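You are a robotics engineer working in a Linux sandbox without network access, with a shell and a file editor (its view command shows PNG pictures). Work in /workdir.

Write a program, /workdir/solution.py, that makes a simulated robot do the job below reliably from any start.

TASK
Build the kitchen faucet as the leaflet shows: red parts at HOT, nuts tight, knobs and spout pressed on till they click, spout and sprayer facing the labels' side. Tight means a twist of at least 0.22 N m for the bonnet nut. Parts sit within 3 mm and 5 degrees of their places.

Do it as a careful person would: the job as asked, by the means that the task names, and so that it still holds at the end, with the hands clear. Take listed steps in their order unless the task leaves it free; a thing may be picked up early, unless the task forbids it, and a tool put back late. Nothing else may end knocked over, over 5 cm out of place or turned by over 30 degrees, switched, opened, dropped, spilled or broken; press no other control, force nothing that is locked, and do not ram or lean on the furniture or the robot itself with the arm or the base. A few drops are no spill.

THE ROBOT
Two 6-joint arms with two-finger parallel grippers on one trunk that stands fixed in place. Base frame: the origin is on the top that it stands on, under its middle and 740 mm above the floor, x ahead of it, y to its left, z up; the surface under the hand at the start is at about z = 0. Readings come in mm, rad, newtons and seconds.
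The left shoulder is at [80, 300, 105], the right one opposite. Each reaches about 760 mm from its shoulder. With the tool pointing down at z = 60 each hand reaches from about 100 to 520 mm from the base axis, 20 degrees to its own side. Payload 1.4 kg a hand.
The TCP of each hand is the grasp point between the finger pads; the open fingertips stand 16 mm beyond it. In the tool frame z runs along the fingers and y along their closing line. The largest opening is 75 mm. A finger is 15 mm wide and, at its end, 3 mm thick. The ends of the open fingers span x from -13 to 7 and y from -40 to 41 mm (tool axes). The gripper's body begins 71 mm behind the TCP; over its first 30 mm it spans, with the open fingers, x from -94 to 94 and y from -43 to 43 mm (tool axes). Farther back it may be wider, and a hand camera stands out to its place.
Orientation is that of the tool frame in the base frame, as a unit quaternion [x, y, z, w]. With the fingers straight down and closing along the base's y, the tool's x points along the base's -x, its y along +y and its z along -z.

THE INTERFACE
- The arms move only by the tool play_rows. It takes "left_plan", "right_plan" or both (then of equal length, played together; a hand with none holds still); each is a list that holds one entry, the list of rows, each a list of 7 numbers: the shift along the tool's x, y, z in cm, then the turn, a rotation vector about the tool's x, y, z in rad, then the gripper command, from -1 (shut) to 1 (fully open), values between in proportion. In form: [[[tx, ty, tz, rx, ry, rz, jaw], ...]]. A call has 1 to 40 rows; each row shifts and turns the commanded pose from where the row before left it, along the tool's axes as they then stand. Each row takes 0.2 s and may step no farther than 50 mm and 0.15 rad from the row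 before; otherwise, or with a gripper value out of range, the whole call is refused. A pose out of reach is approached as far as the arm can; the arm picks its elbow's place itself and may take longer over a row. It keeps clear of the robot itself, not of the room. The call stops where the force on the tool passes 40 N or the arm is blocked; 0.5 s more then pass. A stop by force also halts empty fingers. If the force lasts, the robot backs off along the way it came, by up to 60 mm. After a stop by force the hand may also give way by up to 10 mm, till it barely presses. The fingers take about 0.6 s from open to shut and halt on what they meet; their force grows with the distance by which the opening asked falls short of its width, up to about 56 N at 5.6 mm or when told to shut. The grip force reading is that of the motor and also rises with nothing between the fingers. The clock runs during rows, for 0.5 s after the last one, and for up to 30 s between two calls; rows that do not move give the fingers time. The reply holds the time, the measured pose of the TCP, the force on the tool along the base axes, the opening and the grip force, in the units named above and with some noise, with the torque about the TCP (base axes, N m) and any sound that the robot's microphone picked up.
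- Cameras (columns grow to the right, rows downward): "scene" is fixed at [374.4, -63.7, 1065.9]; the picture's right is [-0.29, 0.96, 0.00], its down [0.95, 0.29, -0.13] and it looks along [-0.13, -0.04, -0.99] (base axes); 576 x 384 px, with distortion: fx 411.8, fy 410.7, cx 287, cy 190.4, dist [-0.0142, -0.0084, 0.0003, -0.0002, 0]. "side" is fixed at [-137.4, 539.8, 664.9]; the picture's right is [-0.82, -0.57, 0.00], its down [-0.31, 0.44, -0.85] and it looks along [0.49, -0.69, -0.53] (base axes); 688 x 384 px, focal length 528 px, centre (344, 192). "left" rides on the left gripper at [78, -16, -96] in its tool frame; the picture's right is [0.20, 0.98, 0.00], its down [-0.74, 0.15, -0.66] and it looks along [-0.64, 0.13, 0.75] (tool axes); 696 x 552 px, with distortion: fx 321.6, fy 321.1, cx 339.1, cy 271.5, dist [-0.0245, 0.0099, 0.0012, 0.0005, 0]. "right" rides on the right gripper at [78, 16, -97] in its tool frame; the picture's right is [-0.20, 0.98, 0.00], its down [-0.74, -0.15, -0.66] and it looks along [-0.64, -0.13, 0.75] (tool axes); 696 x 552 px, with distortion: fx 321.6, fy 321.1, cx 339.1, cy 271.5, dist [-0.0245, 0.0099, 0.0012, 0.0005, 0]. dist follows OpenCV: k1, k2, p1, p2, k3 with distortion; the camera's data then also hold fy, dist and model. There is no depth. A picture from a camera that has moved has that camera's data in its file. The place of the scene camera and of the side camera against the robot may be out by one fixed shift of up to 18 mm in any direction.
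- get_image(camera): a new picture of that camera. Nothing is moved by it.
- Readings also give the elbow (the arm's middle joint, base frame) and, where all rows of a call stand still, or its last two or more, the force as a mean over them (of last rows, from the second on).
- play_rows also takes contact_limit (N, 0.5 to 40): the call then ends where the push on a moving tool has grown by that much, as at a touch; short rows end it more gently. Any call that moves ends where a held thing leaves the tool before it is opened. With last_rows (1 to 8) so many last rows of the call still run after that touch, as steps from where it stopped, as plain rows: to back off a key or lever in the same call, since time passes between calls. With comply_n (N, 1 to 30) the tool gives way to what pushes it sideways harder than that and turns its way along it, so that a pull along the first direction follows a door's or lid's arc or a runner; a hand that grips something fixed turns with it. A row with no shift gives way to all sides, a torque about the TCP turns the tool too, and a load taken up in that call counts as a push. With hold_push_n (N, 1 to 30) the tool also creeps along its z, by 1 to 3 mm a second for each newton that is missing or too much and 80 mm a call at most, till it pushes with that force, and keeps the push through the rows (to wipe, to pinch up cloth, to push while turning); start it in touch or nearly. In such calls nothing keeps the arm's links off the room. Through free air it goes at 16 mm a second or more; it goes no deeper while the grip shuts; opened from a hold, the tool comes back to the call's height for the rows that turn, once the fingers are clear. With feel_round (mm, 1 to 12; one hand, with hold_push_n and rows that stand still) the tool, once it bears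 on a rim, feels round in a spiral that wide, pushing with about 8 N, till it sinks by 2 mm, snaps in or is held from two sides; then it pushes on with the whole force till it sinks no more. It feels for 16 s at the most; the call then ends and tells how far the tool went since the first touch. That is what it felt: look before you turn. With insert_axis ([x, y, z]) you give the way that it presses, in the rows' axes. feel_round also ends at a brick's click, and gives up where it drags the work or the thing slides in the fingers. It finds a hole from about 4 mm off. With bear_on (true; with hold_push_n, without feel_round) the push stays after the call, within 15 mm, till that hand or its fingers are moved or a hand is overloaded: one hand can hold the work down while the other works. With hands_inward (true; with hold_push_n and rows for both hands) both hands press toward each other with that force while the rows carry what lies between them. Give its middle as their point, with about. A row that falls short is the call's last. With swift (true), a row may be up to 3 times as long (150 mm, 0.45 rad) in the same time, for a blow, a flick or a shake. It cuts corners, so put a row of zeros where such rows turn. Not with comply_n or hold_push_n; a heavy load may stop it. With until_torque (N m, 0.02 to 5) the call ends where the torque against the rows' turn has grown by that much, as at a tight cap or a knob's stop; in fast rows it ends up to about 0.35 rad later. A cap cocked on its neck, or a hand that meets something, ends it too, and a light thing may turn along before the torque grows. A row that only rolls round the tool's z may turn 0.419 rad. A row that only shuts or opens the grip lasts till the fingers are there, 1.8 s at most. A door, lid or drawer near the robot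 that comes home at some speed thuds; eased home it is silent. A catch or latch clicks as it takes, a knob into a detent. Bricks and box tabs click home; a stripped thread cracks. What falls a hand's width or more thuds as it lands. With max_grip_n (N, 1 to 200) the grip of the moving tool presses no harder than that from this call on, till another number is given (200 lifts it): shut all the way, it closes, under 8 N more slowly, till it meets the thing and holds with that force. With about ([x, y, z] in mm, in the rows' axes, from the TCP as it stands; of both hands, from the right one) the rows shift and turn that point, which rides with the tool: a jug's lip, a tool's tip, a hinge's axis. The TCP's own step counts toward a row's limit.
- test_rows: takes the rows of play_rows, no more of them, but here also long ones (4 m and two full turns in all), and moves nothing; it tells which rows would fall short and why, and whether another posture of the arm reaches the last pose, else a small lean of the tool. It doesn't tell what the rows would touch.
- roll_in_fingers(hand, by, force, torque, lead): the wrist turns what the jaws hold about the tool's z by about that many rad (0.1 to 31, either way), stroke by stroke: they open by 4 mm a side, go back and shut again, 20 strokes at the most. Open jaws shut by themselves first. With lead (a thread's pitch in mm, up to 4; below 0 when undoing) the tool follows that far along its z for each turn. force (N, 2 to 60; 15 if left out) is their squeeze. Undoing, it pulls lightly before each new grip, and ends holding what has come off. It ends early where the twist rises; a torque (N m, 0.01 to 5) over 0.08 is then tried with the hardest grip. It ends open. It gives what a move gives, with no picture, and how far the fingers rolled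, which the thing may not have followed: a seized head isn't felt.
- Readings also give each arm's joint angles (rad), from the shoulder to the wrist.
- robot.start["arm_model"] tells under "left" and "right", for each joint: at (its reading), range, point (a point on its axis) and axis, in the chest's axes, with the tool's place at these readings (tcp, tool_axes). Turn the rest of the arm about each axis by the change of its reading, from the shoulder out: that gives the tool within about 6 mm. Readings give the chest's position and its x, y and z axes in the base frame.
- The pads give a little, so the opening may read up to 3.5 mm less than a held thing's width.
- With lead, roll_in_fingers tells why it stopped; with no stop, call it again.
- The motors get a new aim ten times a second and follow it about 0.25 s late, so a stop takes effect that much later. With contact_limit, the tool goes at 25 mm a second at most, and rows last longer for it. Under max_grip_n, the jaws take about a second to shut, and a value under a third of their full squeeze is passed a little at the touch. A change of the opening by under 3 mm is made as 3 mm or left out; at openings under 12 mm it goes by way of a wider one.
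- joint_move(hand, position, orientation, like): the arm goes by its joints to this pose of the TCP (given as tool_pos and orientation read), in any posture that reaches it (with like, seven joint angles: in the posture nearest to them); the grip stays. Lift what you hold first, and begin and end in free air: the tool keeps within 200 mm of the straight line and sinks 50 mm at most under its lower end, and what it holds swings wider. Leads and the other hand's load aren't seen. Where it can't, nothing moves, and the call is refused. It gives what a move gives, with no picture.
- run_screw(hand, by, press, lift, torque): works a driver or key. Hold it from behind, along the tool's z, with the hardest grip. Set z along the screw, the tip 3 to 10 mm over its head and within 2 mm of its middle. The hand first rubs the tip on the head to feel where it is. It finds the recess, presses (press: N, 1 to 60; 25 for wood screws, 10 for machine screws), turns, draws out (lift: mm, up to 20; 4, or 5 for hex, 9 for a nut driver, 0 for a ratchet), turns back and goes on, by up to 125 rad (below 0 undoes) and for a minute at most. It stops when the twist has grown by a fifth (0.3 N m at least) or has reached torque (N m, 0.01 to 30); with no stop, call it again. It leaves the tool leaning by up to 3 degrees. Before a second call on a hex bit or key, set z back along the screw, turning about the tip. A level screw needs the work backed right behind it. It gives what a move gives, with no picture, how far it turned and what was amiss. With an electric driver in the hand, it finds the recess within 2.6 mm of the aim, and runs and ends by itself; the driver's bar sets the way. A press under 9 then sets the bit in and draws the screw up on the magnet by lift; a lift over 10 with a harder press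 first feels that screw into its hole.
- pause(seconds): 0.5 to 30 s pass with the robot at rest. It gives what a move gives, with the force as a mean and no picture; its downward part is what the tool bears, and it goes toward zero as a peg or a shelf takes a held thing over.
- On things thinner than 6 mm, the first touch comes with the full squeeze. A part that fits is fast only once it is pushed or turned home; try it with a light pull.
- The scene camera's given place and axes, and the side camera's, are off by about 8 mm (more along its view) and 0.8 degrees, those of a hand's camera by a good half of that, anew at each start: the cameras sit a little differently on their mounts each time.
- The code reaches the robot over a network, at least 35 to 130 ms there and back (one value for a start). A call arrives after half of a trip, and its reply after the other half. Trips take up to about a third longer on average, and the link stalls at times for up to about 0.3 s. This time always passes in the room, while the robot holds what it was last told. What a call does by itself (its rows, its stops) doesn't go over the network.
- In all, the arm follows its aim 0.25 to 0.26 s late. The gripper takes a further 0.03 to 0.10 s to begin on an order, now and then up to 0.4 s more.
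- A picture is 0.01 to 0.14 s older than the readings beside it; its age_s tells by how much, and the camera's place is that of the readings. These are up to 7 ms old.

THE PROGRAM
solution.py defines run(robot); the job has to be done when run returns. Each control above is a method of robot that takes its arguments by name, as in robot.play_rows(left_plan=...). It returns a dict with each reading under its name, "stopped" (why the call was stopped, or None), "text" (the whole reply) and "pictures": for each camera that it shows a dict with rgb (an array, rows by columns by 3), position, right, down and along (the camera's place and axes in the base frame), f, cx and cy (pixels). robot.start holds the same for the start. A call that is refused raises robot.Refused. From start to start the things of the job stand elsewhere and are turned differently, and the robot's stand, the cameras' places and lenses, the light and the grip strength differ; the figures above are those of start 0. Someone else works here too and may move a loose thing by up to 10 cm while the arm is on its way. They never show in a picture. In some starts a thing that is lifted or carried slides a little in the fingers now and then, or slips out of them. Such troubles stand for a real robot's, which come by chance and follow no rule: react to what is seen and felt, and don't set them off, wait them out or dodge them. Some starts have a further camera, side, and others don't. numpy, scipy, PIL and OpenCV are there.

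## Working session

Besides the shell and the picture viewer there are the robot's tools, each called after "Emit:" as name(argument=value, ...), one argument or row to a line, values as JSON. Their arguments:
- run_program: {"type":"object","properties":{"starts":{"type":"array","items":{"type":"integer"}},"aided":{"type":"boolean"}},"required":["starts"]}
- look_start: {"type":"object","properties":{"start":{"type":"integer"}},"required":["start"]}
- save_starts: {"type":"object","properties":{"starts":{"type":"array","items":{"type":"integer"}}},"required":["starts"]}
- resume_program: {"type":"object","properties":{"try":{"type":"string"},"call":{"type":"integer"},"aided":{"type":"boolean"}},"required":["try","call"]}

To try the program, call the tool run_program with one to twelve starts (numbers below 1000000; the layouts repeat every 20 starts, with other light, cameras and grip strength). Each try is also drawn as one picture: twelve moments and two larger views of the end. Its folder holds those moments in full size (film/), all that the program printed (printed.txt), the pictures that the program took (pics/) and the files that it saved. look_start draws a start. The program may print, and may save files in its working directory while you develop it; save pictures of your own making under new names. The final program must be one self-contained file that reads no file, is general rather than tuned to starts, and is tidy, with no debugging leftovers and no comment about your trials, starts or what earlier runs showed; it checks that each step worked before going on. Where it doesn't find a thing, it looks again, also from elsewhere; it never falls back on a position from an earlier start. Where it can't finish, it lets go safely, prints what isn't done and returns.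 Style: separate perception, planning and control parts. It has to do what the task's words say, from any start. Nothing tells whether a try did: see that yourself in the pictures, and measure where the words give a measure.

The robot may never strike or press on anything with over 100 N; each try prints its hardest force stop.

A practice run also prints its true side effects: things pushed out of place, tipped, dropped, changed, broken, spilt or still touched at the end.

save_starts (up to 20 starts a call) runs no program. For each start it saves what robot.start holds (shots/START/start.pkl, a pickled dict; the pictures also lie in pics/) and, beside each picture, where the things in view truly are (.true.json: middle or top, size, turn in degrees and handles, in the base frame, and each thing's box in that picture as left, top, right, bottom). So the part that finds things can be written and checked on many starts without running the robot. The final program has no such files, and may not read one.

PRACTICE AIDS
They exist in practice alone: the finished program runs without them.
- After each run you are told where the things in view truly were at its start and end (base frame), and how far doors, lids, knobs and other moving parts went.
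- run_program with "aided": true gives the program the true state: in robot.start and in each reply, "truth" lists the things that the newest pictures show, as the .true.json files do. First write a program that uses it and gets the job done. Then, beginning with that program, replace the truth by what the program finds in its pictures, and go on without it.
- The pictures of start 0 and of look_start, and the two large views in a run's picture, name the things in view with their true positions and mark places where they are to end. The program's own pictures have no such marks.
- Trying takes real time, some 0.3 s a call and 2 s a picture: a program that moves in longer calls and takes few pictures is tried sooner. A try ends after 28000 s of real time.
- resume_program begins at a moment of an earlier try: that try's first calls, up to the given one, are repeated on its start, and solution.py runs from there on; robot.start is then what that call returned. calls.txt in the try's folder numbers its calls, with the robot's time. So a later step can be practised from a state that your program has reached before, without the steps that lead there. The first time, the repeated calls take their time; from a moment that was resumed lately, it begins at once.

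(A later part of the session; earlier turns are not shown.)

```bash
cd /workdir && cat src/00_head.py src/50_plan.py src/60_arm.py
```

```text
"""Builds the kitchen faucet with a two-armed robot.

Sections: geometry, the models of the kit and the robot, perception, planning, control, the job.
Lengths are in mm and angles in rad; a pose is a 4 x 4 matrix.
"""
import functools
from collections import namedtuple

import cv2
import numpy as np
from scipy import ndimage
from scipy.linalg import block_diag
from scipy.sparse.csgraph import dijkstra
from scipy.spatial import cKDTree
from scipy.spatial.transform import Rotation



# ======================================================================================
# Planning: free space, ways through it, and the choice of a hand and a grip
# ======================================================================================

def overview(hand, swing, yaw=35 * DEG, roll=110 * DEG):
    """A posture well above everything, with the camera looking down; the angles count toward the robot's middle."""
    inward = -SIDE[hand]
    return np.array([inward * swing, -10 * DEG, 85 * DEG, 85 * DEG, np.pi / 2 - inward * yaw, inward * roll])


def parked(hand):
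    return overview(hand, -105 * DEG)


def survey_postures(hand, number):
    """Where a hand looks from in a survey; every other survey looks from elsewhere. It ends parked."""
    outward, inward = ((30,), (40, 5, -30, -65)) if hand == "left" else ((-30, 10, 50), (30, -5, -40, -75))
    yaw, roll, offset = ((35, 110, 0), (45, 75, -17))[number % 2]
    return [overview(hand, (swing + offset) * DEG, sign * yaw * DEG, sign * roll * DEG)
            for sign, swings in ((-1, outward), (1, inward)) for swing in swings] + [parked(hand)]


def raised(hand, joints, heights):
    """Postures with the tool straight above where it is, leaning outward no more than the arm demands."""
    tool, axis = tool_pose(hand, joints), np.array([np.sin(joints[0]), -np.cos(joints[0]), 0])
    leans = [turn(axis * lean) @ tool[:3, :3] for lean in np.arange(0, 80, 3) * DEG]
    options = joints_for(hand, np.array([[pose(tool[:3, 3] + height * UP, lean) for lean in leans] for height in heights]))
    return [row[fine.argmax()] for row, fine in zip(options, joint_room(options) > 0.05) if fine.any()]


def hubs(joints):
    """Postures high over the table, at the swing and roll of the given one."""
    return [np.r_[joints[0], np.array(middle) * DEG, joints[5]] for middle in ((8, 85, 60, 90), (-10, 85, 80, 90))]


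class Space:
    """What stands in the way of one arm, as things are now and with the other arm parked."""
    FAR = 40.0

    def __init__(self, world, hand, without=()):
        self.world, self.hand = world, hand
        self.obstacles = [(KEEP_OUT, np.eye(4))] + [(thing.shape, inverse(world.frame(thing))) for thing in world.things
                                                    if thing.parent not in HANDS and thing not in without]
        self.other_arm = cKDTree(link_balls(OTHER[hand], parked(OTHER[hand]))[0])

    def rooms(self, joints, gap, load=None):
        """For each of many postures the room to each known obstacle, and to the clutter as it may be and likely is."""
        tools = self.world.tool(Posture(self.hand, joints))
        centres, radii = arm_balls(self.hand, joints, tools, gap)
        if load:
            centres = np.concatenate([centres, carry(tools @ self.world.seat(load), load.points)], 1)
            radii = np.r_[radii, np.full(len(load.points), 2.0)]
        distances = [shape.distance(carry(inward, centres), self.FAR + radii.max()) for shape, inward in self.obstacles]
        distances += [centres[..., 2], self.other_arm.query(centres, distance_upper_bound=150)[0] - 50]
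        shoulder, elbow = np.moveaxis(links(self.hand, joints)[0][:, :2, None], 1, 0)
        share = np.clip(np.sum((centres - shoulder) * (elbow - shoulder), -1, keepdims=True) / UPPER_ARM ** 2, 0, 1)
        distances.append(np.linalg.norm(centres - shoulder - share * (elbow - shoulder), axis=-1) - 50)
        distances[-1][:, :len(LINK_PLACES)] = np.inf
        rooms = np.minimum((np.array(distances + self.world.clutter.distances(centres)) - radii).min(2), self.FAR)
        return rooms[:-2], rooms[-2], rooms[-1]

    def crowding(self, joints, gap, scale, load=None):
        """For each of many postures how near it comes to things, fading over a scale in mm; and its least room."""
        known, possible, likely = self.rooms(joints, gap, load)
        rooms = np.vstack([known, np.maximum(possible, -scale) + 2 * scale, np.maximum(likely, -2 * scale)])
        return np.sum(np.exp(-rooms / scale), 0), known.min(0), likely

    def stroke_costs(self, tools, rise, gap, push=0.0):
        """The cost of moving straight up and down over each of many poses of the tool; infinite where it can't be."""
        flat = np.round(tools.reshape(-1, 16) + 1e-7, 3)
        _, first, back = np.unique(flat, axis=0, return_index=True, return_inverse=True)
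        stack = np.array([shift(z=height) @ tools.reshape(-1, 4, 4)[first] for height in np.linspace(0, rise, 3)])
        joints = self.world.readings_for(self.hand, stack)
        pressing = joints[0] + give(self.hand, joints[0], -push * UP, np.zeros(3))
        reserve = np.minimum(joint_room(joints).min(0), joint_room(pressing) + 0.02)
        costs, fine = np.full(len(first), np.inf), reserve > -0.005
        if fine.any():
            crowding, room, _ = (part.reshape(3, -1) for part in self.crowding(joints[:, fine].reshape(-1, 6), gap, 6.0))
            risky = (reserve[fine] < 0.03) | (room.min(0) < 1.5)
            costs[fine] = np.where(room.min(0) > -2, crowding.max(0) + np.exp(-reserve[fine] / 0.07) + 6 * risky, np.inf)
        return costs[back.ravel()].reshape(tools.shape[:-2])

    def leg(self, start, end, gap):
        """The cost and the least room of going from one posture to another by the joints."""
        ends = carry(tool_pose(self.hand, np.linspace(start, end, 5)), np.array([[0, 0, 15], [90, 0, -100], [-90, 0, -90]]))
        length = np.linalg.norm(np.diff(ends, axis=0), axis=2).sum(0).max()
        crowding, room, likely = self.crowding(np.linspace(start, end, int(length / 20) + 3), gap, 9.0,
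                                               self.world.held_by(self.hand))
        least = min(room[1:-1].min(), likely[1:-1].min() + 15)
        return 40 + length * (1 + 25 * crowding.mean()) + 600 * np.exp(-least / 3), least

    def way_out(self, load):
        """The sideways shift over the table after which a held thing can be lifted without catching anywhere."""
        shifts = np.vstack([np.zeros(3), ring_of(10, 0, 5.3)[0], ring_of(20, 0, 10.5)[0]])
        stages = [(0.5, 0), (1, 0), (1, 10), (1, 20), (1, 35)]
        tools = np.array([[pose(share * way + height * UP) for way in shifts] for share, height in stages])
        joints = self.world.readings_for(self.hand, tools @ self.world.frame(self.hand))
        rooms = self.rooms(np.nan_to_num(joints).reshape(-1, 6), self.world.gaps[self.hand], load)[0]
        costs = np.exp(-rooms / 3).sum(0).reshape(len(stages), -1).sum(0) + 0.03 * np.linalg.norm(shifts, axis=1)
        return shifts[np.argmin(costs + 100 * (joint_room(joints[1]) < 0))]

    def route(self, goal, gap):
        """A way to a posture, as pairs of a posture and the least room on the way to it."""
        start, heights = self.world.joints(self.hand), (30, 65, 110, 170, 240)
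        nodes = [start, goal] + [node for end in (start, goal) for node in raised(self.hand, end, heights) + hubs(end)]
        places = tool_pose(self.hand, np.array(nodes))[:, :3, 3]
        costs, rooms = 40 + 2 * np.linalg.norm(places[:, None] - places, axis=2), {}
        while True:
            before, way = dijkstra(costs, indices=0, return_predecessors=True)[1], [1]
            while way[0]:
                way.insert(0, before[way[0]])
            legs = list(zip(way, way[1:]))
            if all(leg in rooms for leg in legs):
                return [(nodes[b], rooms[a, b]) for a, b in legs]
            for a, b in legs:
                if (a, b) not in rooms:
                    costs[a, b], rooms[a, b] = self.leg(nodes[a], nodes[b], gap)


Choice = namedtuple("Choice", "cost hand grip goal", defaults=(np.inf, None, None, None))


def cheapest(choices):
    return min(choices, key=lambda choice: choice.cost, default=Choice())


class Planner:
    """Chooses hands, grips and places. A choice names a grip of the part by its number."""

    def __init__(self, world):
        self.world, self.shunned = world, []

    def taking_costs(self, hand, part, frames, rise, push=0.0):
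        """The cost of each grip on a part at one or many poses. Grips like one that failed cost more."""
        tools = frames[..., None, :, :] @ part.approaches
        costs = part.grip_costs + Space(self.world, hand, [part]).stroke_costs(tools, rise, part.opening, push)
        for tool in [tool for which, thing, tool in self.shunned if (which, thing) == (hand, part)]:
            costs += np.exp(-np.sum(((tools - tool) * [1, 1, 1, 0.02]) ** 2, (-2, -1)) / 0.3)
        return costs + 0.1 * np.linalg.norm((tools - self.world.frame(hand))[..., :3, :3], axis=(-2, -1)) ** 0.5

    def placing_costs(self, hand, part, grips, goals):
        """The cost of bringing a part to each of the goals, for each of the tool's poses on it."""
        return Space(self.world, hand, [part]).stroke_costs(goals[None] @ grips[:, None], part.clear, part.parting)

    def carrying(self, part, frame, goals, extra=0.0):
        """The best way to take a part from a pose to one of the goals, each of which may have an extra cost."""
        choices = []
        for hand in HANDS:
            costs = self.taking_costs(hand, part, frame, part.rise)
            fine = np.flatnonzero(np.isfinite(costs))
            if len(fine):
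                totals = costs[fine, None] + self.placing_costs(hand, part, part.grips[fine], goals) + extra
                grip, goal = np.unravel_index(totals.argmin(), totals.shape)
                choices.append(Choice(totals[grip, goal], hand, fine[grip], goal))
        return cheapest(choices)

    def pressing(self, part):
        """The best way to hold a seated part for pressing it home: upright and near its axis."""
        levers, choices = np.linalg.norm(part.grips[:, :2, 3], axis=1), []
        for hand in HANDS:
            costs = self.taking_costs(hand, part, self.world.frame(part), 12.0, PRESS) + part.grip_costs + (levers / 12) ** 2
            choices.append(Choice(costs.min(), hand, costs.argmin()))
        return cheapest(choices)

    def turning(self, part, frame, angle):
        """The best way to turn a seated part by as much of an angle as one stroke can; the goal is that much."""
        angles, choices = np.linspace(0, angle, int(np.ceil(abs(angle) / YAWS[1] - 0.01)) + 1), []
        for hand in HANDS:
            costs = self.taking_costs(hand, part, frame @ np.array([spin(z=yaw) for yaw in angles]), 8.0)
            totals = np.maximum.accumulate(costs, 0)[1:] + 0.8 * angle / angles[1:, None]
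            step, grip = np.unravel_index(totals.argmin(), totals.shape)
            choices.append(Choice(totals[step, grip], hand, grip, angles[step + 1]))
        return cheapest(choices)

    def table_spots(self, part, count, near):
        """Free poses on the table, by preference near a place."""
        yaws = np.arange(0, part.symmetry, 45 * DEG) if part.symmetry else [0.0]
        frames = np.array([shift(x, y) @ spin(z=yaw) for x, y, yaw in lattice([range(120, 460, 20), range(-300, 301, 20), yaws])])
        points = carry(frames, part.points[:30])
        rooms = [shape.distance(carry(inward, points), 70) for shape, inward in Space(self.world, HANDS[0], [part]).obstacles]
        rooms = np.min(rooms + self.world.clutter.distances(points), (0, 2))
        merits = np.where(rooms > 15, rooms - 0.15 * np.linalg.norm(frames[:, :2, 3] - near, axis=1), -np.inf)
        places = np.c_[frames[:, :2, 3], [heading(frame) for frame in frames], np.arange(len(frames))]
        return frames[spread_out(places, merits, [45, 45, 0.5, np.inf], count).reshape(-1, 4)[:, 3].astype(int)]


# ======================================================================================
# Control: one arm
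# ======================================================================================

class Mishap(Exception):
    """A step did not go as it should."""


def between(start, end, stride):
    """Poses on the straight way to the end, a row apart."""
    change = difference(end, start)
    count = int(np.ceil(max(np.linalg.norm(change[:3]) / stride, np.linalg.norm(change[3:]) / 0.14, 1e-6)))
    return [nudged(start, change * (k + 1) / count) for k in range(count)]


class Arm:
    """Turns true poses into rows, allowing for the joints' softness and friction, and keeps the world up to date."""
    WIGGLE = np.outer([16, -13, 10, -7, 4, -2, 0], [1, 1, -1, 1, 1, 1]) * 1e-3
    DRAG = np.array([3, 6, 8, 7, 4, 3]) * 1e-3
    TOUCH = 7.0

    def __init__(self, robot, world, hand):
        self.robot, self.world, self.hand = robot, world, hand
        self.command, self.opening, self.reply = self.reading(), FULL_GAP, robot.start
        self.trim, self.borne, self.snapped, self.adrift = np.zeros(6), 0.0, False, True

    def reading(self):
        return tool_pose(self.hand, self.world.joints(self.hand))

    def pose(self):
        return self.world.frame(self.hand)

    def gap(self):
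        return self.world.gaps[self.hand]

    def biased(self, joints, push=0.0):
        """The angles to ask for, so that the joints rest at these, bearing the load and pushing it down."""
        load = self.world.held_by(self.hand)
        seat, middle = (self.world.seat(load), load.shape.middle) if load else (np.eye(4), np.zeros(3))
        return (joints + self.trim + give(self.hand, joints, self.borne * UP, carry(seat, middle))
                + give(self.hand, joints, -push * UP, seat[:3, 3]))

    def miss(self, target):
        return self.readings_for(target) - self.world.joints(self.hand)

    def readings_for(self, targets):
        joints = self.world.readings_for(self.hand, targets)
        if not np.isfinite(joints).all():
            raise Mishap("a pose is out of reach")
        return joints

    def aims(self, joints):
        """The poses to command for one or many sets of joint angles."""
        return tool_pose(self.hand, np.clip(joints, JOINT_LOW + 0.002, JOINT_HIGH - 0.002))

    def call(self, control, **arguments):
        try:
            self.reply = control(**arguments)
        except self.robot.Refused as refusal:
            raise Mishap(f"a move was refused: {refusal}") from refusal
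        self.world.read(self.reply)
        self.snapped |= "snap" in self.reply["text"]
        self.adrift = self.adrift or bool(self.reply["stopped"]) or "out of reach" in self.reply["text"]
        return self.reply["text"]

    def play(self, poses, **options):
        """Sends commanded poses as rows. Tells whether they ran to the end, and not into a limit that was asked for."""
        jaw = float(np.clip(2 * self.opening / FULL_GAP - 1, -1, 1))
        poses = [step for a, b in zip([self.command, *poses], poses) for step in between(a, b, 48.0)]
        for first in range(0, len(poses), 40):
            way = [self.command] + poses[first:first + 40]
            steps = [inverse(a) @ b for a, b in zip(way, way[1:])]
            rows = [[*map(float, step[:3, 3] / 10), *map(float, turn_vector(step[:3, :3])), jaw] for step in steps]
            text = self.call(self.robot.play_rows, **{self.hand + "_plan": [rows]}, **options)
            self.command = way[-1]
            if "on the row's line" in text:
                passed = [p for a, b in zip(way, way[1:]) for p in between(a, b, 0.25)]
                self.command = min(passed, key=lambda p: np.linalg.norm((p - self.reading())[:3, 3]))
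            elif self.reply["stopped"]:
                self.command = self.reading()
            if self.reply["stopped"]:
                if "asked" not in text:
                    raise Mishap(self.reply["stopped"])
                return False
        return True

    def anchor(self):
        """After a stop the commanded pose is known only roughly; a joint move to where the tool is sets it anew."""
        if self.adrift:
            here, self.adrift = self.aims(self.biased(self.world.joints(self.hand))), False
            self.call(self.robot.joint_move, hand=self.hand, position=here[:3, 3].tolist(),
                      orientation=Rotation.from_matrix(here[:3, :3]).as_quat().tolist(),
                      like=list(self.reply[self.hand + "_joint angles"]))
            self.command = here

    def follow(self, postures, strides=None):
        """Goes through postures by the joints, starting and ending each leg gently."""
        self.trim = np.zeros(6)
        self.anchor()
        ends, poses = [joints_for(self.hand, self.command)] + [self.biased(joints) for joints in postures], []
        for start, end, stride in zip(ends, ends[1:], strides or [45.0] * len(postures)):
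            fine = tool_pose(self.hand, np.linspace(start, end, 21))
            steps = np.array([difference(b, a) for a, b in zip(fine, fine[1:])])
            rows = 20 * np.max([np.linalg.norm(steps[:, :3], axis=1), 320 * np.linalg.norm(steps[:, 3:], axis=1)]) / stride
            paces = np.cumsum([0.5] + [1.0] * max(0, int(np.ceil(rows - 0.75))) + [0.25])
            poses += list(self.aims(start + np.outer(paces / paces[-1], end - start)))
        self.play(poses)

    def trace(self, targets, push=0.0, **options):
        """Goes through true poses, a row each, leading the joints against their friction."""
        joints = self.readings_for(np.array(targets))
        moves = joints - np.vstack([self.world.joints(self.hand), joints[:-1]])
        leads = self.DRAG * np.clip(moves * min(len(joints), 5) / 0.02, -1, 1)
        return self.play(list(self.aims(self.biased(joints, push) + leads)), **options)

    def line(self, target, stride=15.0, push=0.0, **options):
        return self.trace(between(self.pose(), target, stride), push, **options)

    def feel_to(self, target, slack=2.5):
        """Goes straight toward a true pose until something is in the way; gives the distance that is left."""
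        left, arrived = np.inf, False
        while True:
            if arrived:
                farther = self.aims(joints_for(self.hand, self.command) + 0.8 * self.miss(target))
                self.play(between(self.command, farther, 8.0), contact_limit=self.TOUCH)
            else:
                arrived = self.line(target, 8.0, contact_limit=self.TOUCH)
            before, left = left, np.linalg.norm((self.pose() - target)[:3, 3])
            if left < slack or before - left < 1:
                return left

    def settle(self, target, tolerance=1.0):
        """Comes to rest at a true pose in free air. A fading wiggle frees the joints from their friction."""
        self.anchor()
        for _ in range(3):
            if np.linalg.norm(difference(self.pose(), target) * [1, 1, 0.4, 50, 50, 50]) < tolerance:
                break
            self.play(list(self.aims(self.biased(self.readings_for(target)) + self.WIGGLE)))
            miss = self.miss(target)
            self.trim = np.clip(self.trim + 0.8 * miss - 0.5 * np.clip(miss, -0.004, 0.004), -0.012, 0.012)

    def bear_down(self, push):
        """Stays where it is and pushes straight down; with no push, it takes the strain off the joints."""
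        self.trim = np.zeros(6)
        self.play(between(self.command, self.aims(self.biased(self.world.joints(self.hand), push)), 8.0))

    def set_opening(self, opening, force=200.0):
        self.opening = opening
        self.play([self.command], max_grip_n=force)
        if opening:
            self.anchor()

    def picture(self):
        return self.robot.get_image(camera=self.hand)["pictures"][self.hand]

    def look(self):
        return self.world.view(self.hand, self.picture())
```

```bash
cd /workdir && cat src/45_parts.py src/20_kit.py src/22_arm_model.py
```

```text
# ======================================================================================
# Planning: what the leaflet asks of each part, and how it can be held
# ======================================================================================

YAWS = np.arange(0, 360, 15) * DEG
PITCHES = np.array([-15, 0, 10, 20, 30, 38, 46]) * DEG
BOTH_WAYS = np.array([0.0, np.pi])
PRESS = 32.0

Grip = namedtuple("Grip", "tool aside cost")


def lean_cost(pitch):
    """A load or a push straight down bends the wrist least when the tool leans by 10 degrees."""
    return 0.35 * ((pitch - 10 * DEG) / (25 * DEG)) ** 2


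def level_grips(place, depth, yaws=YAWS, aside=0.0, cost=0.0):
    """Grips that close level, and reach by a depth past a place on a part. The open jaws come down a little aside."""
    found = []
    for pitch in PITCHES:
        rise = max(0.0, depth * (np.cos(pitch) - 1) + FINGER_TIP[0] * abs(np.sin(pitch)))
        found += [Grip(pose(place + rise * UP, aim(yaw, pitch)) @ shift(z=depth - FINGER_TIP[2]), aside, cost + lean_cost(pitch))
                  for yaw in yaws]
    return found


def plate_grips():
    return [grip for y in np.arange(-75, 76, 25) for aside, height in ((0, 14), (-7.5, 19), (7.5, 19))
            for grip in level_grips(np.array([0, y, height]), 9, BOTH_WAYS + np.pi / 2, aside, (y / 60) ** 2 + abs(aside) / 8)]


def cartridge_grips():
    """The hand's camera tells a cartridge's yaw best when the lugs stick out to both sides."""
    return [grip for yaw in YAWS for grip in level_grips(42 * UP, 9, [yaw], cost=np.sin(yaw) ** 2)]


def leaning_grips(place, axis, depth, cost):
    """Grips across a round bar that lies in the x-z plane, with the tool leaning out of that plane."""
    found = []
    for pitch, yaw in lattice([np.arange(10, 55, 10) * DEG, [yaw for yaw in YAWS[::2] if abs(np.sin(yaw)) > 0.1]]):
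        z = aim(yaw, pitch)[:, 2]
        across = np.cross(z, axis)
        for y in (unit(across), -unit(across)) if np.linalg.norm(across) > 0.4 else ():
            tool = pose(place, np.c_[np.cross(y, z), y, z]) @ shift(z=depth - FINGER_TIP[2])
            found.append(Grip(tool, 0.0, cost + lean_cost(pitch)))
    return found


def clean_grips(shape, width, grips):
    """Those of the grips that touch the shape with the pads alone, and that the open jaws can come down to."""
    tools, fine = np.array([grip.tool for grip in grips]), True
    for hand in HANDS:
        for gap, height, least in ((2, 0, -0.3), (22, 0, 5), (22, 15, 5), (22, 30, 5)):
            centres, radii = gripper_balls(hand, width + gap)
            fine = fine & ((shape.distance(carry(shift(z=height) @ tools, centres), 40) - radii).min(1) > least)
    return [grip for grip, keep in zip(grips, fine) if keep]


def spout_grips():
    found = []
    for angle in np.arange(15, 100, 15) * DEG:
        place, axis = arc_point(angle), np.array([-np.sin(angle), 0, np.cos(angle)])
        found += level_grips(place, 14, BOTH_WAYS, cost=0.4 * angle) + leaning_grips(place, axis, 14, 0.4 * angle + 0.3)
    return clean_grips(SPOUT, 18, found)


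def sprayer_grips():
    on_head = leaning_grips(carry(SPRAYER_HEAD, -15 * UP), SPRAYER_HEAD[:3, 2], 9, 1.5)
    return level_grips(95 * UP, 12, BOTH_WAYS) + clean_grips(SPRAYER, 32, on_head)


class Part(Thing):
    """A loose thing with a seat on the body. The fit is close from entry mm above the seat; a skirt reaches lower."""
    SIZE_DOUBT = 0.01

    def __init__(self, name, shape, symmetry, seat, entry, width, newtons, grips, stands=True, skirt=0.0):
        super().__init__(name, shape, symmetry)
        self.seat, self.entry, self.width, self.weight, self.stands = seat, entry, width, newtons, stands
        self.clear = entry + skirt + 8
        self.grips, asides, self.grip_costs = (np.array(column) for column in zip(*grips))
        self.approaches = self.grips @ np.array([shift(y=aside) for aside in asides])
        self.opening, self.parting = min(width + 22, FULL_GAP), width + 10
        self.rise = 20.0 if stands else self.clear
        self.turns = np.array([spin(z=yaw) for yaw in (np.arange(0, 2 * np.pi - 1e-6, symmetry) if symmetry else YAWS)])


class Kit:
    """All the things of the job, with the parts in the leaflet's order."""
    NUT_TRAVEL, SNAP_TRAVEL = 5.7, 2.0

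    def __init__(self):
        self.body, self.holder = Thing("body", BODY), Thing("holder", HOLDER, np.pi)
        self.plate = Part("deck plate", PLATE, np.pi, shift(z=44.7), 11.0, 53.5, 1.5, plate_grips(), skirt=22.3)
        self.cartridges = [Part(f"{colour} cartridge", cartridge(colour), np.pi, shift(y=y, z=52.7), 25.3, 11.5, 0.3,
                                cartridge_grips()) for colour, y in VALVE_Y.items()]
        self.nuts = [Part("bonnet nut", NUT, 0, shift(y=y, z=76.5), 20.5, 33.6, 0.3, level_grips(7 * UP, 4), skirt=9.0)
                     for y in VALVE_Y.values()]
        self.knobs = [Part(f"{colour} knob", knob(colour), 0, shift(y=y, z=90.0), 16.0, 45.6, 0.5, level_grips(18 * UP, 10))
                      for colour, y in VALVE_Y.items()]
        self.ring = Part("spout ring", RING, 0, shift(z=70.0), 8.0, 42.2, 0.3, level_grips(7.5 * UP, 4.5))
        self.spout = Part("spout", SPOUT, 2 * np.pi, shift(z=55.5), 22.5, 18.2, 3.0, spout_grips(), stands=False)
        self.sprayer = Part("side sprayer", SPRAYER, 2 * np.pi, shift(y=GUIDE_Y, z=29.6), 28.4, 30.0, 1.0,
                            sprayer_grips(), stands=False)
        self.keyed = [*self.cartridges, self.sprayer]
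        self.parts = [self.plate, *self.cartridges, *self.nuts, *self.knobs, self.ring, self.spout, self.sprayer]


# ======================================================================================
# The kit. The body's frame lies on the table under the middle socket; +y is HOT, the labels face -x.
# ======================================================================================

STONE_TOP, PLATE_TOP, SOCKET_TOP, GUIDE_TOP = 43.7, 68.2, 78.0, 58.0
VALVE_Y = {"red": 101.6, "blue": -101.6}
GUIDE_Y = -172.1


def socket(y):
    return Lathe([(0, STONE_TOP), (13.3, STONE_TOP), (13.3, 77.2), (12.5, SOCKET_TOP), (11, SOCKET_TOP), (10.2, 77.2),
                  (10.2, 52), (0, 52)], "brass", shift(y=y))


def cartridge(colour):
    return Shape(Lathe([(0, 0), (9.8, 0), (9.8, 25.5), (0, 25.5)], colour),
                 Slab((-1.9, 1.9), (-12.7, 12.7), (21, 25.3), colour),
                 Lathe([(0, 25.4), (5.9, 25.4), (5.9, 51.8), (4.8, 53.3), (0, 53.3)], "brass"))


def knob(colour):
    return Shape(Lathe([(6, 0), (19.9, 0), (23.6, 5.9), (23.8, 27.2), (22.5, 32.9), (18.9, 33.2), (0, 33.2), (0, 24),
                        (6, 24)], "white"),
                 Lathe([(0, 33), (18.9, 33), (18.8, 33.9), (0, 35.5)], colour))


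def arc_point(angle):
    """A point in the middle of the spout's arc, counted from the top of its riser."""
    return np.array([60 * (np.cos(angle) - 1), 0.0, 118 + 60 * np.sin(angle)])


def gooseneck():
    return Tube([(0, 0, 51), *map(arc_point, np.linspace(0, np.pi, 19)), (-120, 0, 114)], 9.4, "chrome")


BODY = Shape(Slab((-42, 42), (-205, 140), (24.4, STONE_TOP), "stone"),
             socket(0), *map(socket, VALVE_Y.values()),
             Lathe([(11, STONE_TOP), (20.9, STONE_TOP), (17, GUIDE_TOP), (13.4, GUIDE_TOP), (11, 54)], "chrome",
                   shift(y=GUIDE_Y)),
             *[Slab((-42.1, -41), (y - 20, y + 20), (26.7, 40.9), colour) for colour, y in VALVE_Y.items()],
             rough=[Slab((-6.5, 6.5), (-90, 90), (STONE_TOP, 56), "brass"),
                    *[Slab((-40, 40), (y - 15, y + 15), (0, 24.4), None) for y in (-135, 115)],
                    *[Slab((-62, 62), (y - 12, y + 12), (0, 5), None) for y in (-135, 115)]])
PLATE = Shape(Slab((-26.8, 26.8), (-129, 129), (0, 24.4), "chrome", 14, [(0, y, 14.3) for y in (-101.6, 0, 101.6)]))
NUT = Shape(Lathe([(13.5, 0), (17.2, 0), (17.2, 11), (16.9, 11.5), (6.6, 11.5), (6.6, 9), (13.5, 9)], "brass"))
RING = Shape(Lathe([(14.1, 0), (21.6, 0), (22, 8.3), (17.9, 14.6), (14.1, 14.6)], "chrome"))
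SPOUT = Shape(Lathe([(0, 0), (9.8, 0), (9.8, 24.5), (0, 24.5)], "brass"),
              Lathe([(0, 24.5), (13.2, 24.5), (13.2, 43.7), (9.7, 50.5), (0, 50.5)], "chrome"), gooseneck(),
              Lathe([(0, 103), (11, 103), (11, 118), (0, 118)], "chrome", shift(x=-120)))
SPRAYER_HEAD = shift(z=104.2) @ spin(y=79 * DEG)
SPRAYER = Shape(Lathe([(0, 0), (10.1, 0), (10.1, 28.4), (15, 28.4), (15, 33.9), (13.2, 39.8), (14.5, 101), (0, 101)],
                      "black"),
                Lathe([(0, -27.4), (16.7, -27.4), (12.5, 12.5), (0, 12.5)], "black", SPRAYER_HEAD),
                Slab((15, 18.2), (-4.9, 4.9), (61.3, 104.7), "chrome"))
HOLDER_HOLE, HOLDER_FLOOR = 55.0, 6.5
HOLDER = Shape(Slab((-35, 35), (-85, 85), (0, 29.5), "wood", 0, [(0, y, 11.2) for y in (-HOLDER_HOLE, HOLDER_HOLE)]))


class Rest:
    """A way for a shape to lie on the table."""

    def __init__(self, frame):
        self.frame = frame


UPRIGHT = Rest(np.eye(4))

# ======================================================================================
# The robot's arms and grippers
# ======================================================================================

HANDS = ("left", "right")
OTHER = dict(zip(HANDS, HANDS[::-1]))
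SIDE = {"left": 1.0, "right": -1.0}
SHOULDER = {hand: np.array([60.0, 300.0 * SIDE[hand], 105.0]) for hand in HANDS}
FULL_GAP = 75.0
UPPER_ARM, FOREARM, FOREARM_BEND = 264.0, np.hypot(245.0, 60.0), np.arctan2(60.0, 245.0)
WRIST_LINK, WRIST_IN_TOOL = 74.0, np.array([-44.0, 0.0, -166.3])
GRIPPER_MIDDLE = np.array([-44.0, 0.0, -110.0])
JOINT_LOW = np.array([-2.58, -1.536, 0.035, -1.536, 0.035, -2.059])
JOINT_HIGH = np.array([2.58, 2.059, 3.054, 1.536, 3.107, 2.059])
LINK_PLACES = [(0, 0.45), (0, 0.6), (0, 0.8), (1, 0), (2, 0), (2, 0.2), (2, 0.4), (2, 0.6), (2, 0.8), (3, 0), (3, 0.5)]
STIFFNESS = np.array([80.0, 80.0, 80.0, 10.0, 10.0, 10.0])
FINGER_TIP = np.array([6.0, 0.0, 15.7])
POINTING_DOWN = np.diag([-1.0, 1.0, -1.0])


def aim(yaw, pitch=0.0):
    """The tool's rotation with the fingers down, leaning by pitch toward the heading yaw, closing level."""
    return turn((0, 0, yaw)) @ turn((0, -pitch, 0)) @ POINTING_DOWN


def about_axis(axis, angles):
    out = np.zeros(np.shape(angles) + (3, 3))
    i, j = (axis + 1) % 3, (axis + 2) % 3
    out[..., axis, axis] = 1
    out[..., i, i] = out[..., j, j] = np.cos(angles)
    out[..., j, i], out[..., i, j] = np.sin(angles), -np.sin(angles)
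    return out


def links(hand, joints):
    """Shoulder, elbow, the forearm's bend and the two wrist points, and the tool's pose, for one or many postures."""
    swing, shoulder, elbow, pitch, yaw, roll = np.moveaxis(joints, -1, 0)
    lean = np.pi - shoulder - elbow - pitch
    outward = np.stack([np.cos(swing), np.sin(swing), 0 * swing], -1)
    points = [SHOULDER[hand] + 20 * outward]
    for length, angle in ((UPPER_ARM, shoulder), (60.0, shoulder + elbow - np.pi / 2), (245.0, shoulder + elbow),
                          (WRIST_LINK, np.pi - lean)):
        points.append(points[-1] + length * (np.sin(angle)[..., None] * outward + np.cos(angle)[..., None] * UP))
    tool = np.zeros(np.shape(swing) + (4, 4))
    tool[..., :3, :3] = (about_axis(2, swing) @ about_axis(1, -lean) @ about_axis(0, np.pi / 2 - yaw)
                         @ POINTING_DOWN @ about_axis(2, roll))
    tool[..., :3, 3], tool[..., 3, 3] = points[-1] - tool[..., :3, :3] @ WRIST_IN_TOOL, 1
    return np.stack(points, -2), tool


def tool_pose(hand, joints):
    return links(hand, joints)[1]


def joints_for(hand, tool):
    """The joint angles, elbow up, for one or many poses of the tool; not a number where out of reach."""
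    wrist = tool[..., :3, 3] + tool[..., :3, :3] @ WRIST_IN_TOOL - SHOULDER[hand]
    swing = np.arctan2(wrist[..., 1], wrist[..., 0])
    local = about_axis(2, -swing) @ tool[..., :3, :3]
    x, z = local[..., 0], local[..., 2]
    lean = np.arctan2(z[..., 0], -z[..., 2])
    out = np.hypot(wrist[..., 0], wrist[..., 1]) - 20 - WRIST_LINK * np.sin(lean)
    up = wrist[..., 2] + WRIST_LINK * np.cos(lean)
    span = np.hypot(out, up)
    cosine = (UPPER_ARM ** 2 + span ** 2 - FOREARM ** 2) / (2 * UPPER_ARM * span)
    shoulder = np.arctan2(out, up) - np.arccos(np.where(np.abs(cosine) <= 1, cosine, np.nan))
    forearm = np.arctan2(out - UPPER_ARM * np.sin(shoulder), up - UPPER_ARM * np.cos(shoulder)) % (2 * np.pi) + FOREARM_BEND
    rest = -np.stack([np.cos(lean), 0 * lean, np.sin(lean)], -1)
    roll = np.arctan2(np.sum(np.cross(rest, x) * z, -1), np.sum(rest * x, -1))
    return np.stack([swing, shoulder, forearm - shoulder, np.pi - forearm - lean,
                     np.arccos(np.clip(z[..., 1], -1, 1)), roll], -1)


def joint_room(joints):
    """How far the nearest joint is from its end."""
    return np.nan_to_num(np.minimum(joints - JOINT_LOW, JOINT_HIGH - joints).min(-1), nan=-1.0)


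def levers(hand, joints):
    """How strongly the gripper's weight turns each joint, 1 being a lever of 300 mm."""
    return give(hand, joints, -UP, GRIPPER_MIDDLE) * STIFFNESS / 0.3


def give(hand, joints, force, point):
    """How far past one or many postures the joints must be sent to press with a force at a point of the tool."""
    tools = tool_pose(hand, joints[..., None, :] + np.vstack([np.zeros(6), 1e-3 * np.eye(6)]))
    work = np.sum((np.sum(tools[..., :3, :3] * point, -1) + tools[..., :3, 3]) * force, -1)
    return (work[..., 1:] - work[..., :1]) / STIFFNESS


def mirrored(hand, points):
    """Points of the right gripper, placed on the given one; the left is its mirror image."""
    return np.asarray(points, float) * [1, -SIDE[hand], 1]


def camera_mount(hand):
    """Where the hand's camera is meant to sit on the tool."""
    axes = mirrored(hand, [(-0.203, 0.979, 0), (-0.739, -0.1535, -0.656), (-0.642, -0.133, 0.755)])
    u, _, v = np.linalg.svd(axes.T * [-SIDE[hand], 1, 1])
    return pose(mirrored(hand, (78, 17, -96)), u @ v)


CAMERA_MOUNT = {hand: camera_mount(hand) for hand in HANDS}


def finger_edges(hand, gap):
    """The fingers' straight edges that the hand's own camera sees against the background."""
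    lines = [[(6, gap / 2 + 24.9, -61.8), (-45, gap / 2 + 24.9, -61.8)]]
    for side in (-1, 1):
        pad = [(6, 0, 15.7), (-7.8, 0, 15.1), (-39, 0, -29.1)]
        back = [(6, 2.3, 15.7), (6, 7.3, -12.1), (6, 22, -46.7)]
        for corners in (pad, back):
            corners = (np.array(corners) + [0, gap / 2, 0]) * [1, side, 1]
            lines += zip(corners, corners[1:])
    ends = mirrored(hand, lines)
    return stacked(along(0.85 * a + 0.15 * b, 0.15 * a + 0.85 * b, 2.0) for a, b in ends)


def gripper_pieces(hand, gap):
    """The corners of the convex pieces of a gripper, in the tool's frame."""
    levels = [(15.7, -7.8, 2.3), (-12.1, -27, 7.3), (-34, -43, 17), (-47, -60, 22), (-61, -96, 25), (-68, -96, 25)]
    pieces = [[(x, side * (gap / 2 + y), z) for z, back, thickness in pair for x in (6, back) for y in (0, thickness)]
              for side in (-1, 1) for pair in zip(levels, levels[1:])]
    for xs, ys, zs in (((6, -30), (-gap / 2, 30 - gap / 2), (-61, -70)), ((-2, -92), (-46, 46), (-66, -88)),
                       ((-10, -100), (-32, 32), (-88, -118))):
        pieces.append([(x, y, z) for x in xs for y in ys for z in zs])
    return [mirrored(hand, piece) for piece in pieces]


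@functools.cache
def gripper_balls(hand, gap):
    """Balls (x, y, z, radius) that together fill the gripper, its camera and the wrist, in the tool's frame."""
    balls = []
    for z, back, thickness in ((14.5, -7.8, 2.4), (8, -12, 3.6), (0, -18, 5), (-12, -27, 7.3), (-23, -35, 12),
                               (-34, -43, 17), (-47, -60, 22), (-60, -96, 25)):
        radius = thickness / 2
        for x in np.linspace(6 - radius, back + radius, int((6 - back) / max(thickness, 6)) + 2):
            balls += [(x, side * (gap / 2 + radius), z, radius) for side in (-1, 1)]
    balls += [(x, y, -77, 14) for x in np.linspace(-8, -82, 5) for y in np.linspace(-33, 33, 4)]
    balls += [(x, 0, z, 33) for x, z in ((-30, -105), (-70, -105), (-44, -135), (-44, -166), (-44, -195))]
    balls += [(*point, 9) for point in along((-10, 0, -128), (78, 17, -108), 16)[0]] + [(83, 18, -102, 21)]
    balls = np.array(balls, float)
    return mirrored(hand, balls[:, :3]), balls[:, 3]


def link_balls(hand, joints):
    """Balls along the arm, from above the shoulder to the wrist: their centres and radii."""
    points = links(hand, joints)[0]
    centres = [(1 - share) * points[..., k, :] + share * points[..., k + 1, :] for k, share in LINK_PLACES]
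    return np.stack(centres, -2), np.full(len(LINK_PLACES), 36.0)


def arm_balls(hand, joints, tool, gap):
    """The balls of the arm and then those of its gripper."""
    (on_links, thick), (on_tool, thin) = link_balls(hand, joints), gripper_balls(hand, round(gap))
    return np.concatenate([on_links, carry(tool, on_tool)], -2), np.r_[thick, thin]


def stand(mast_margin, column_margin):
    """The mast and the arms' columns."""
    return Shape(Lathe([(0, 0), (50 + mast_margin, 0), (50 + mast_margin, 35), (35 + mast_margin, 40),
                        (33 + mast_margin, 100), (0, 100)], None),
                 Tube(np.linspace((0, 0, 90), (-150, 0, 570), 7), 18 + mast_margin, None),
                 *[Lathe([(0, 0), (37 + column_margin, 0), (37 + column_margin, 135), (0, 135)], None,
                         shift(*SHOULDER[hand][:2])) for hand in HANDS],
                 *[Slab((24, 96), SHOULDER[hand][1] + np.array([-100, 100]), (0, 4), None) for hand in HANDS])


STAND, KEEP_OUT = stand(0, 0), stand(6, 24)
```

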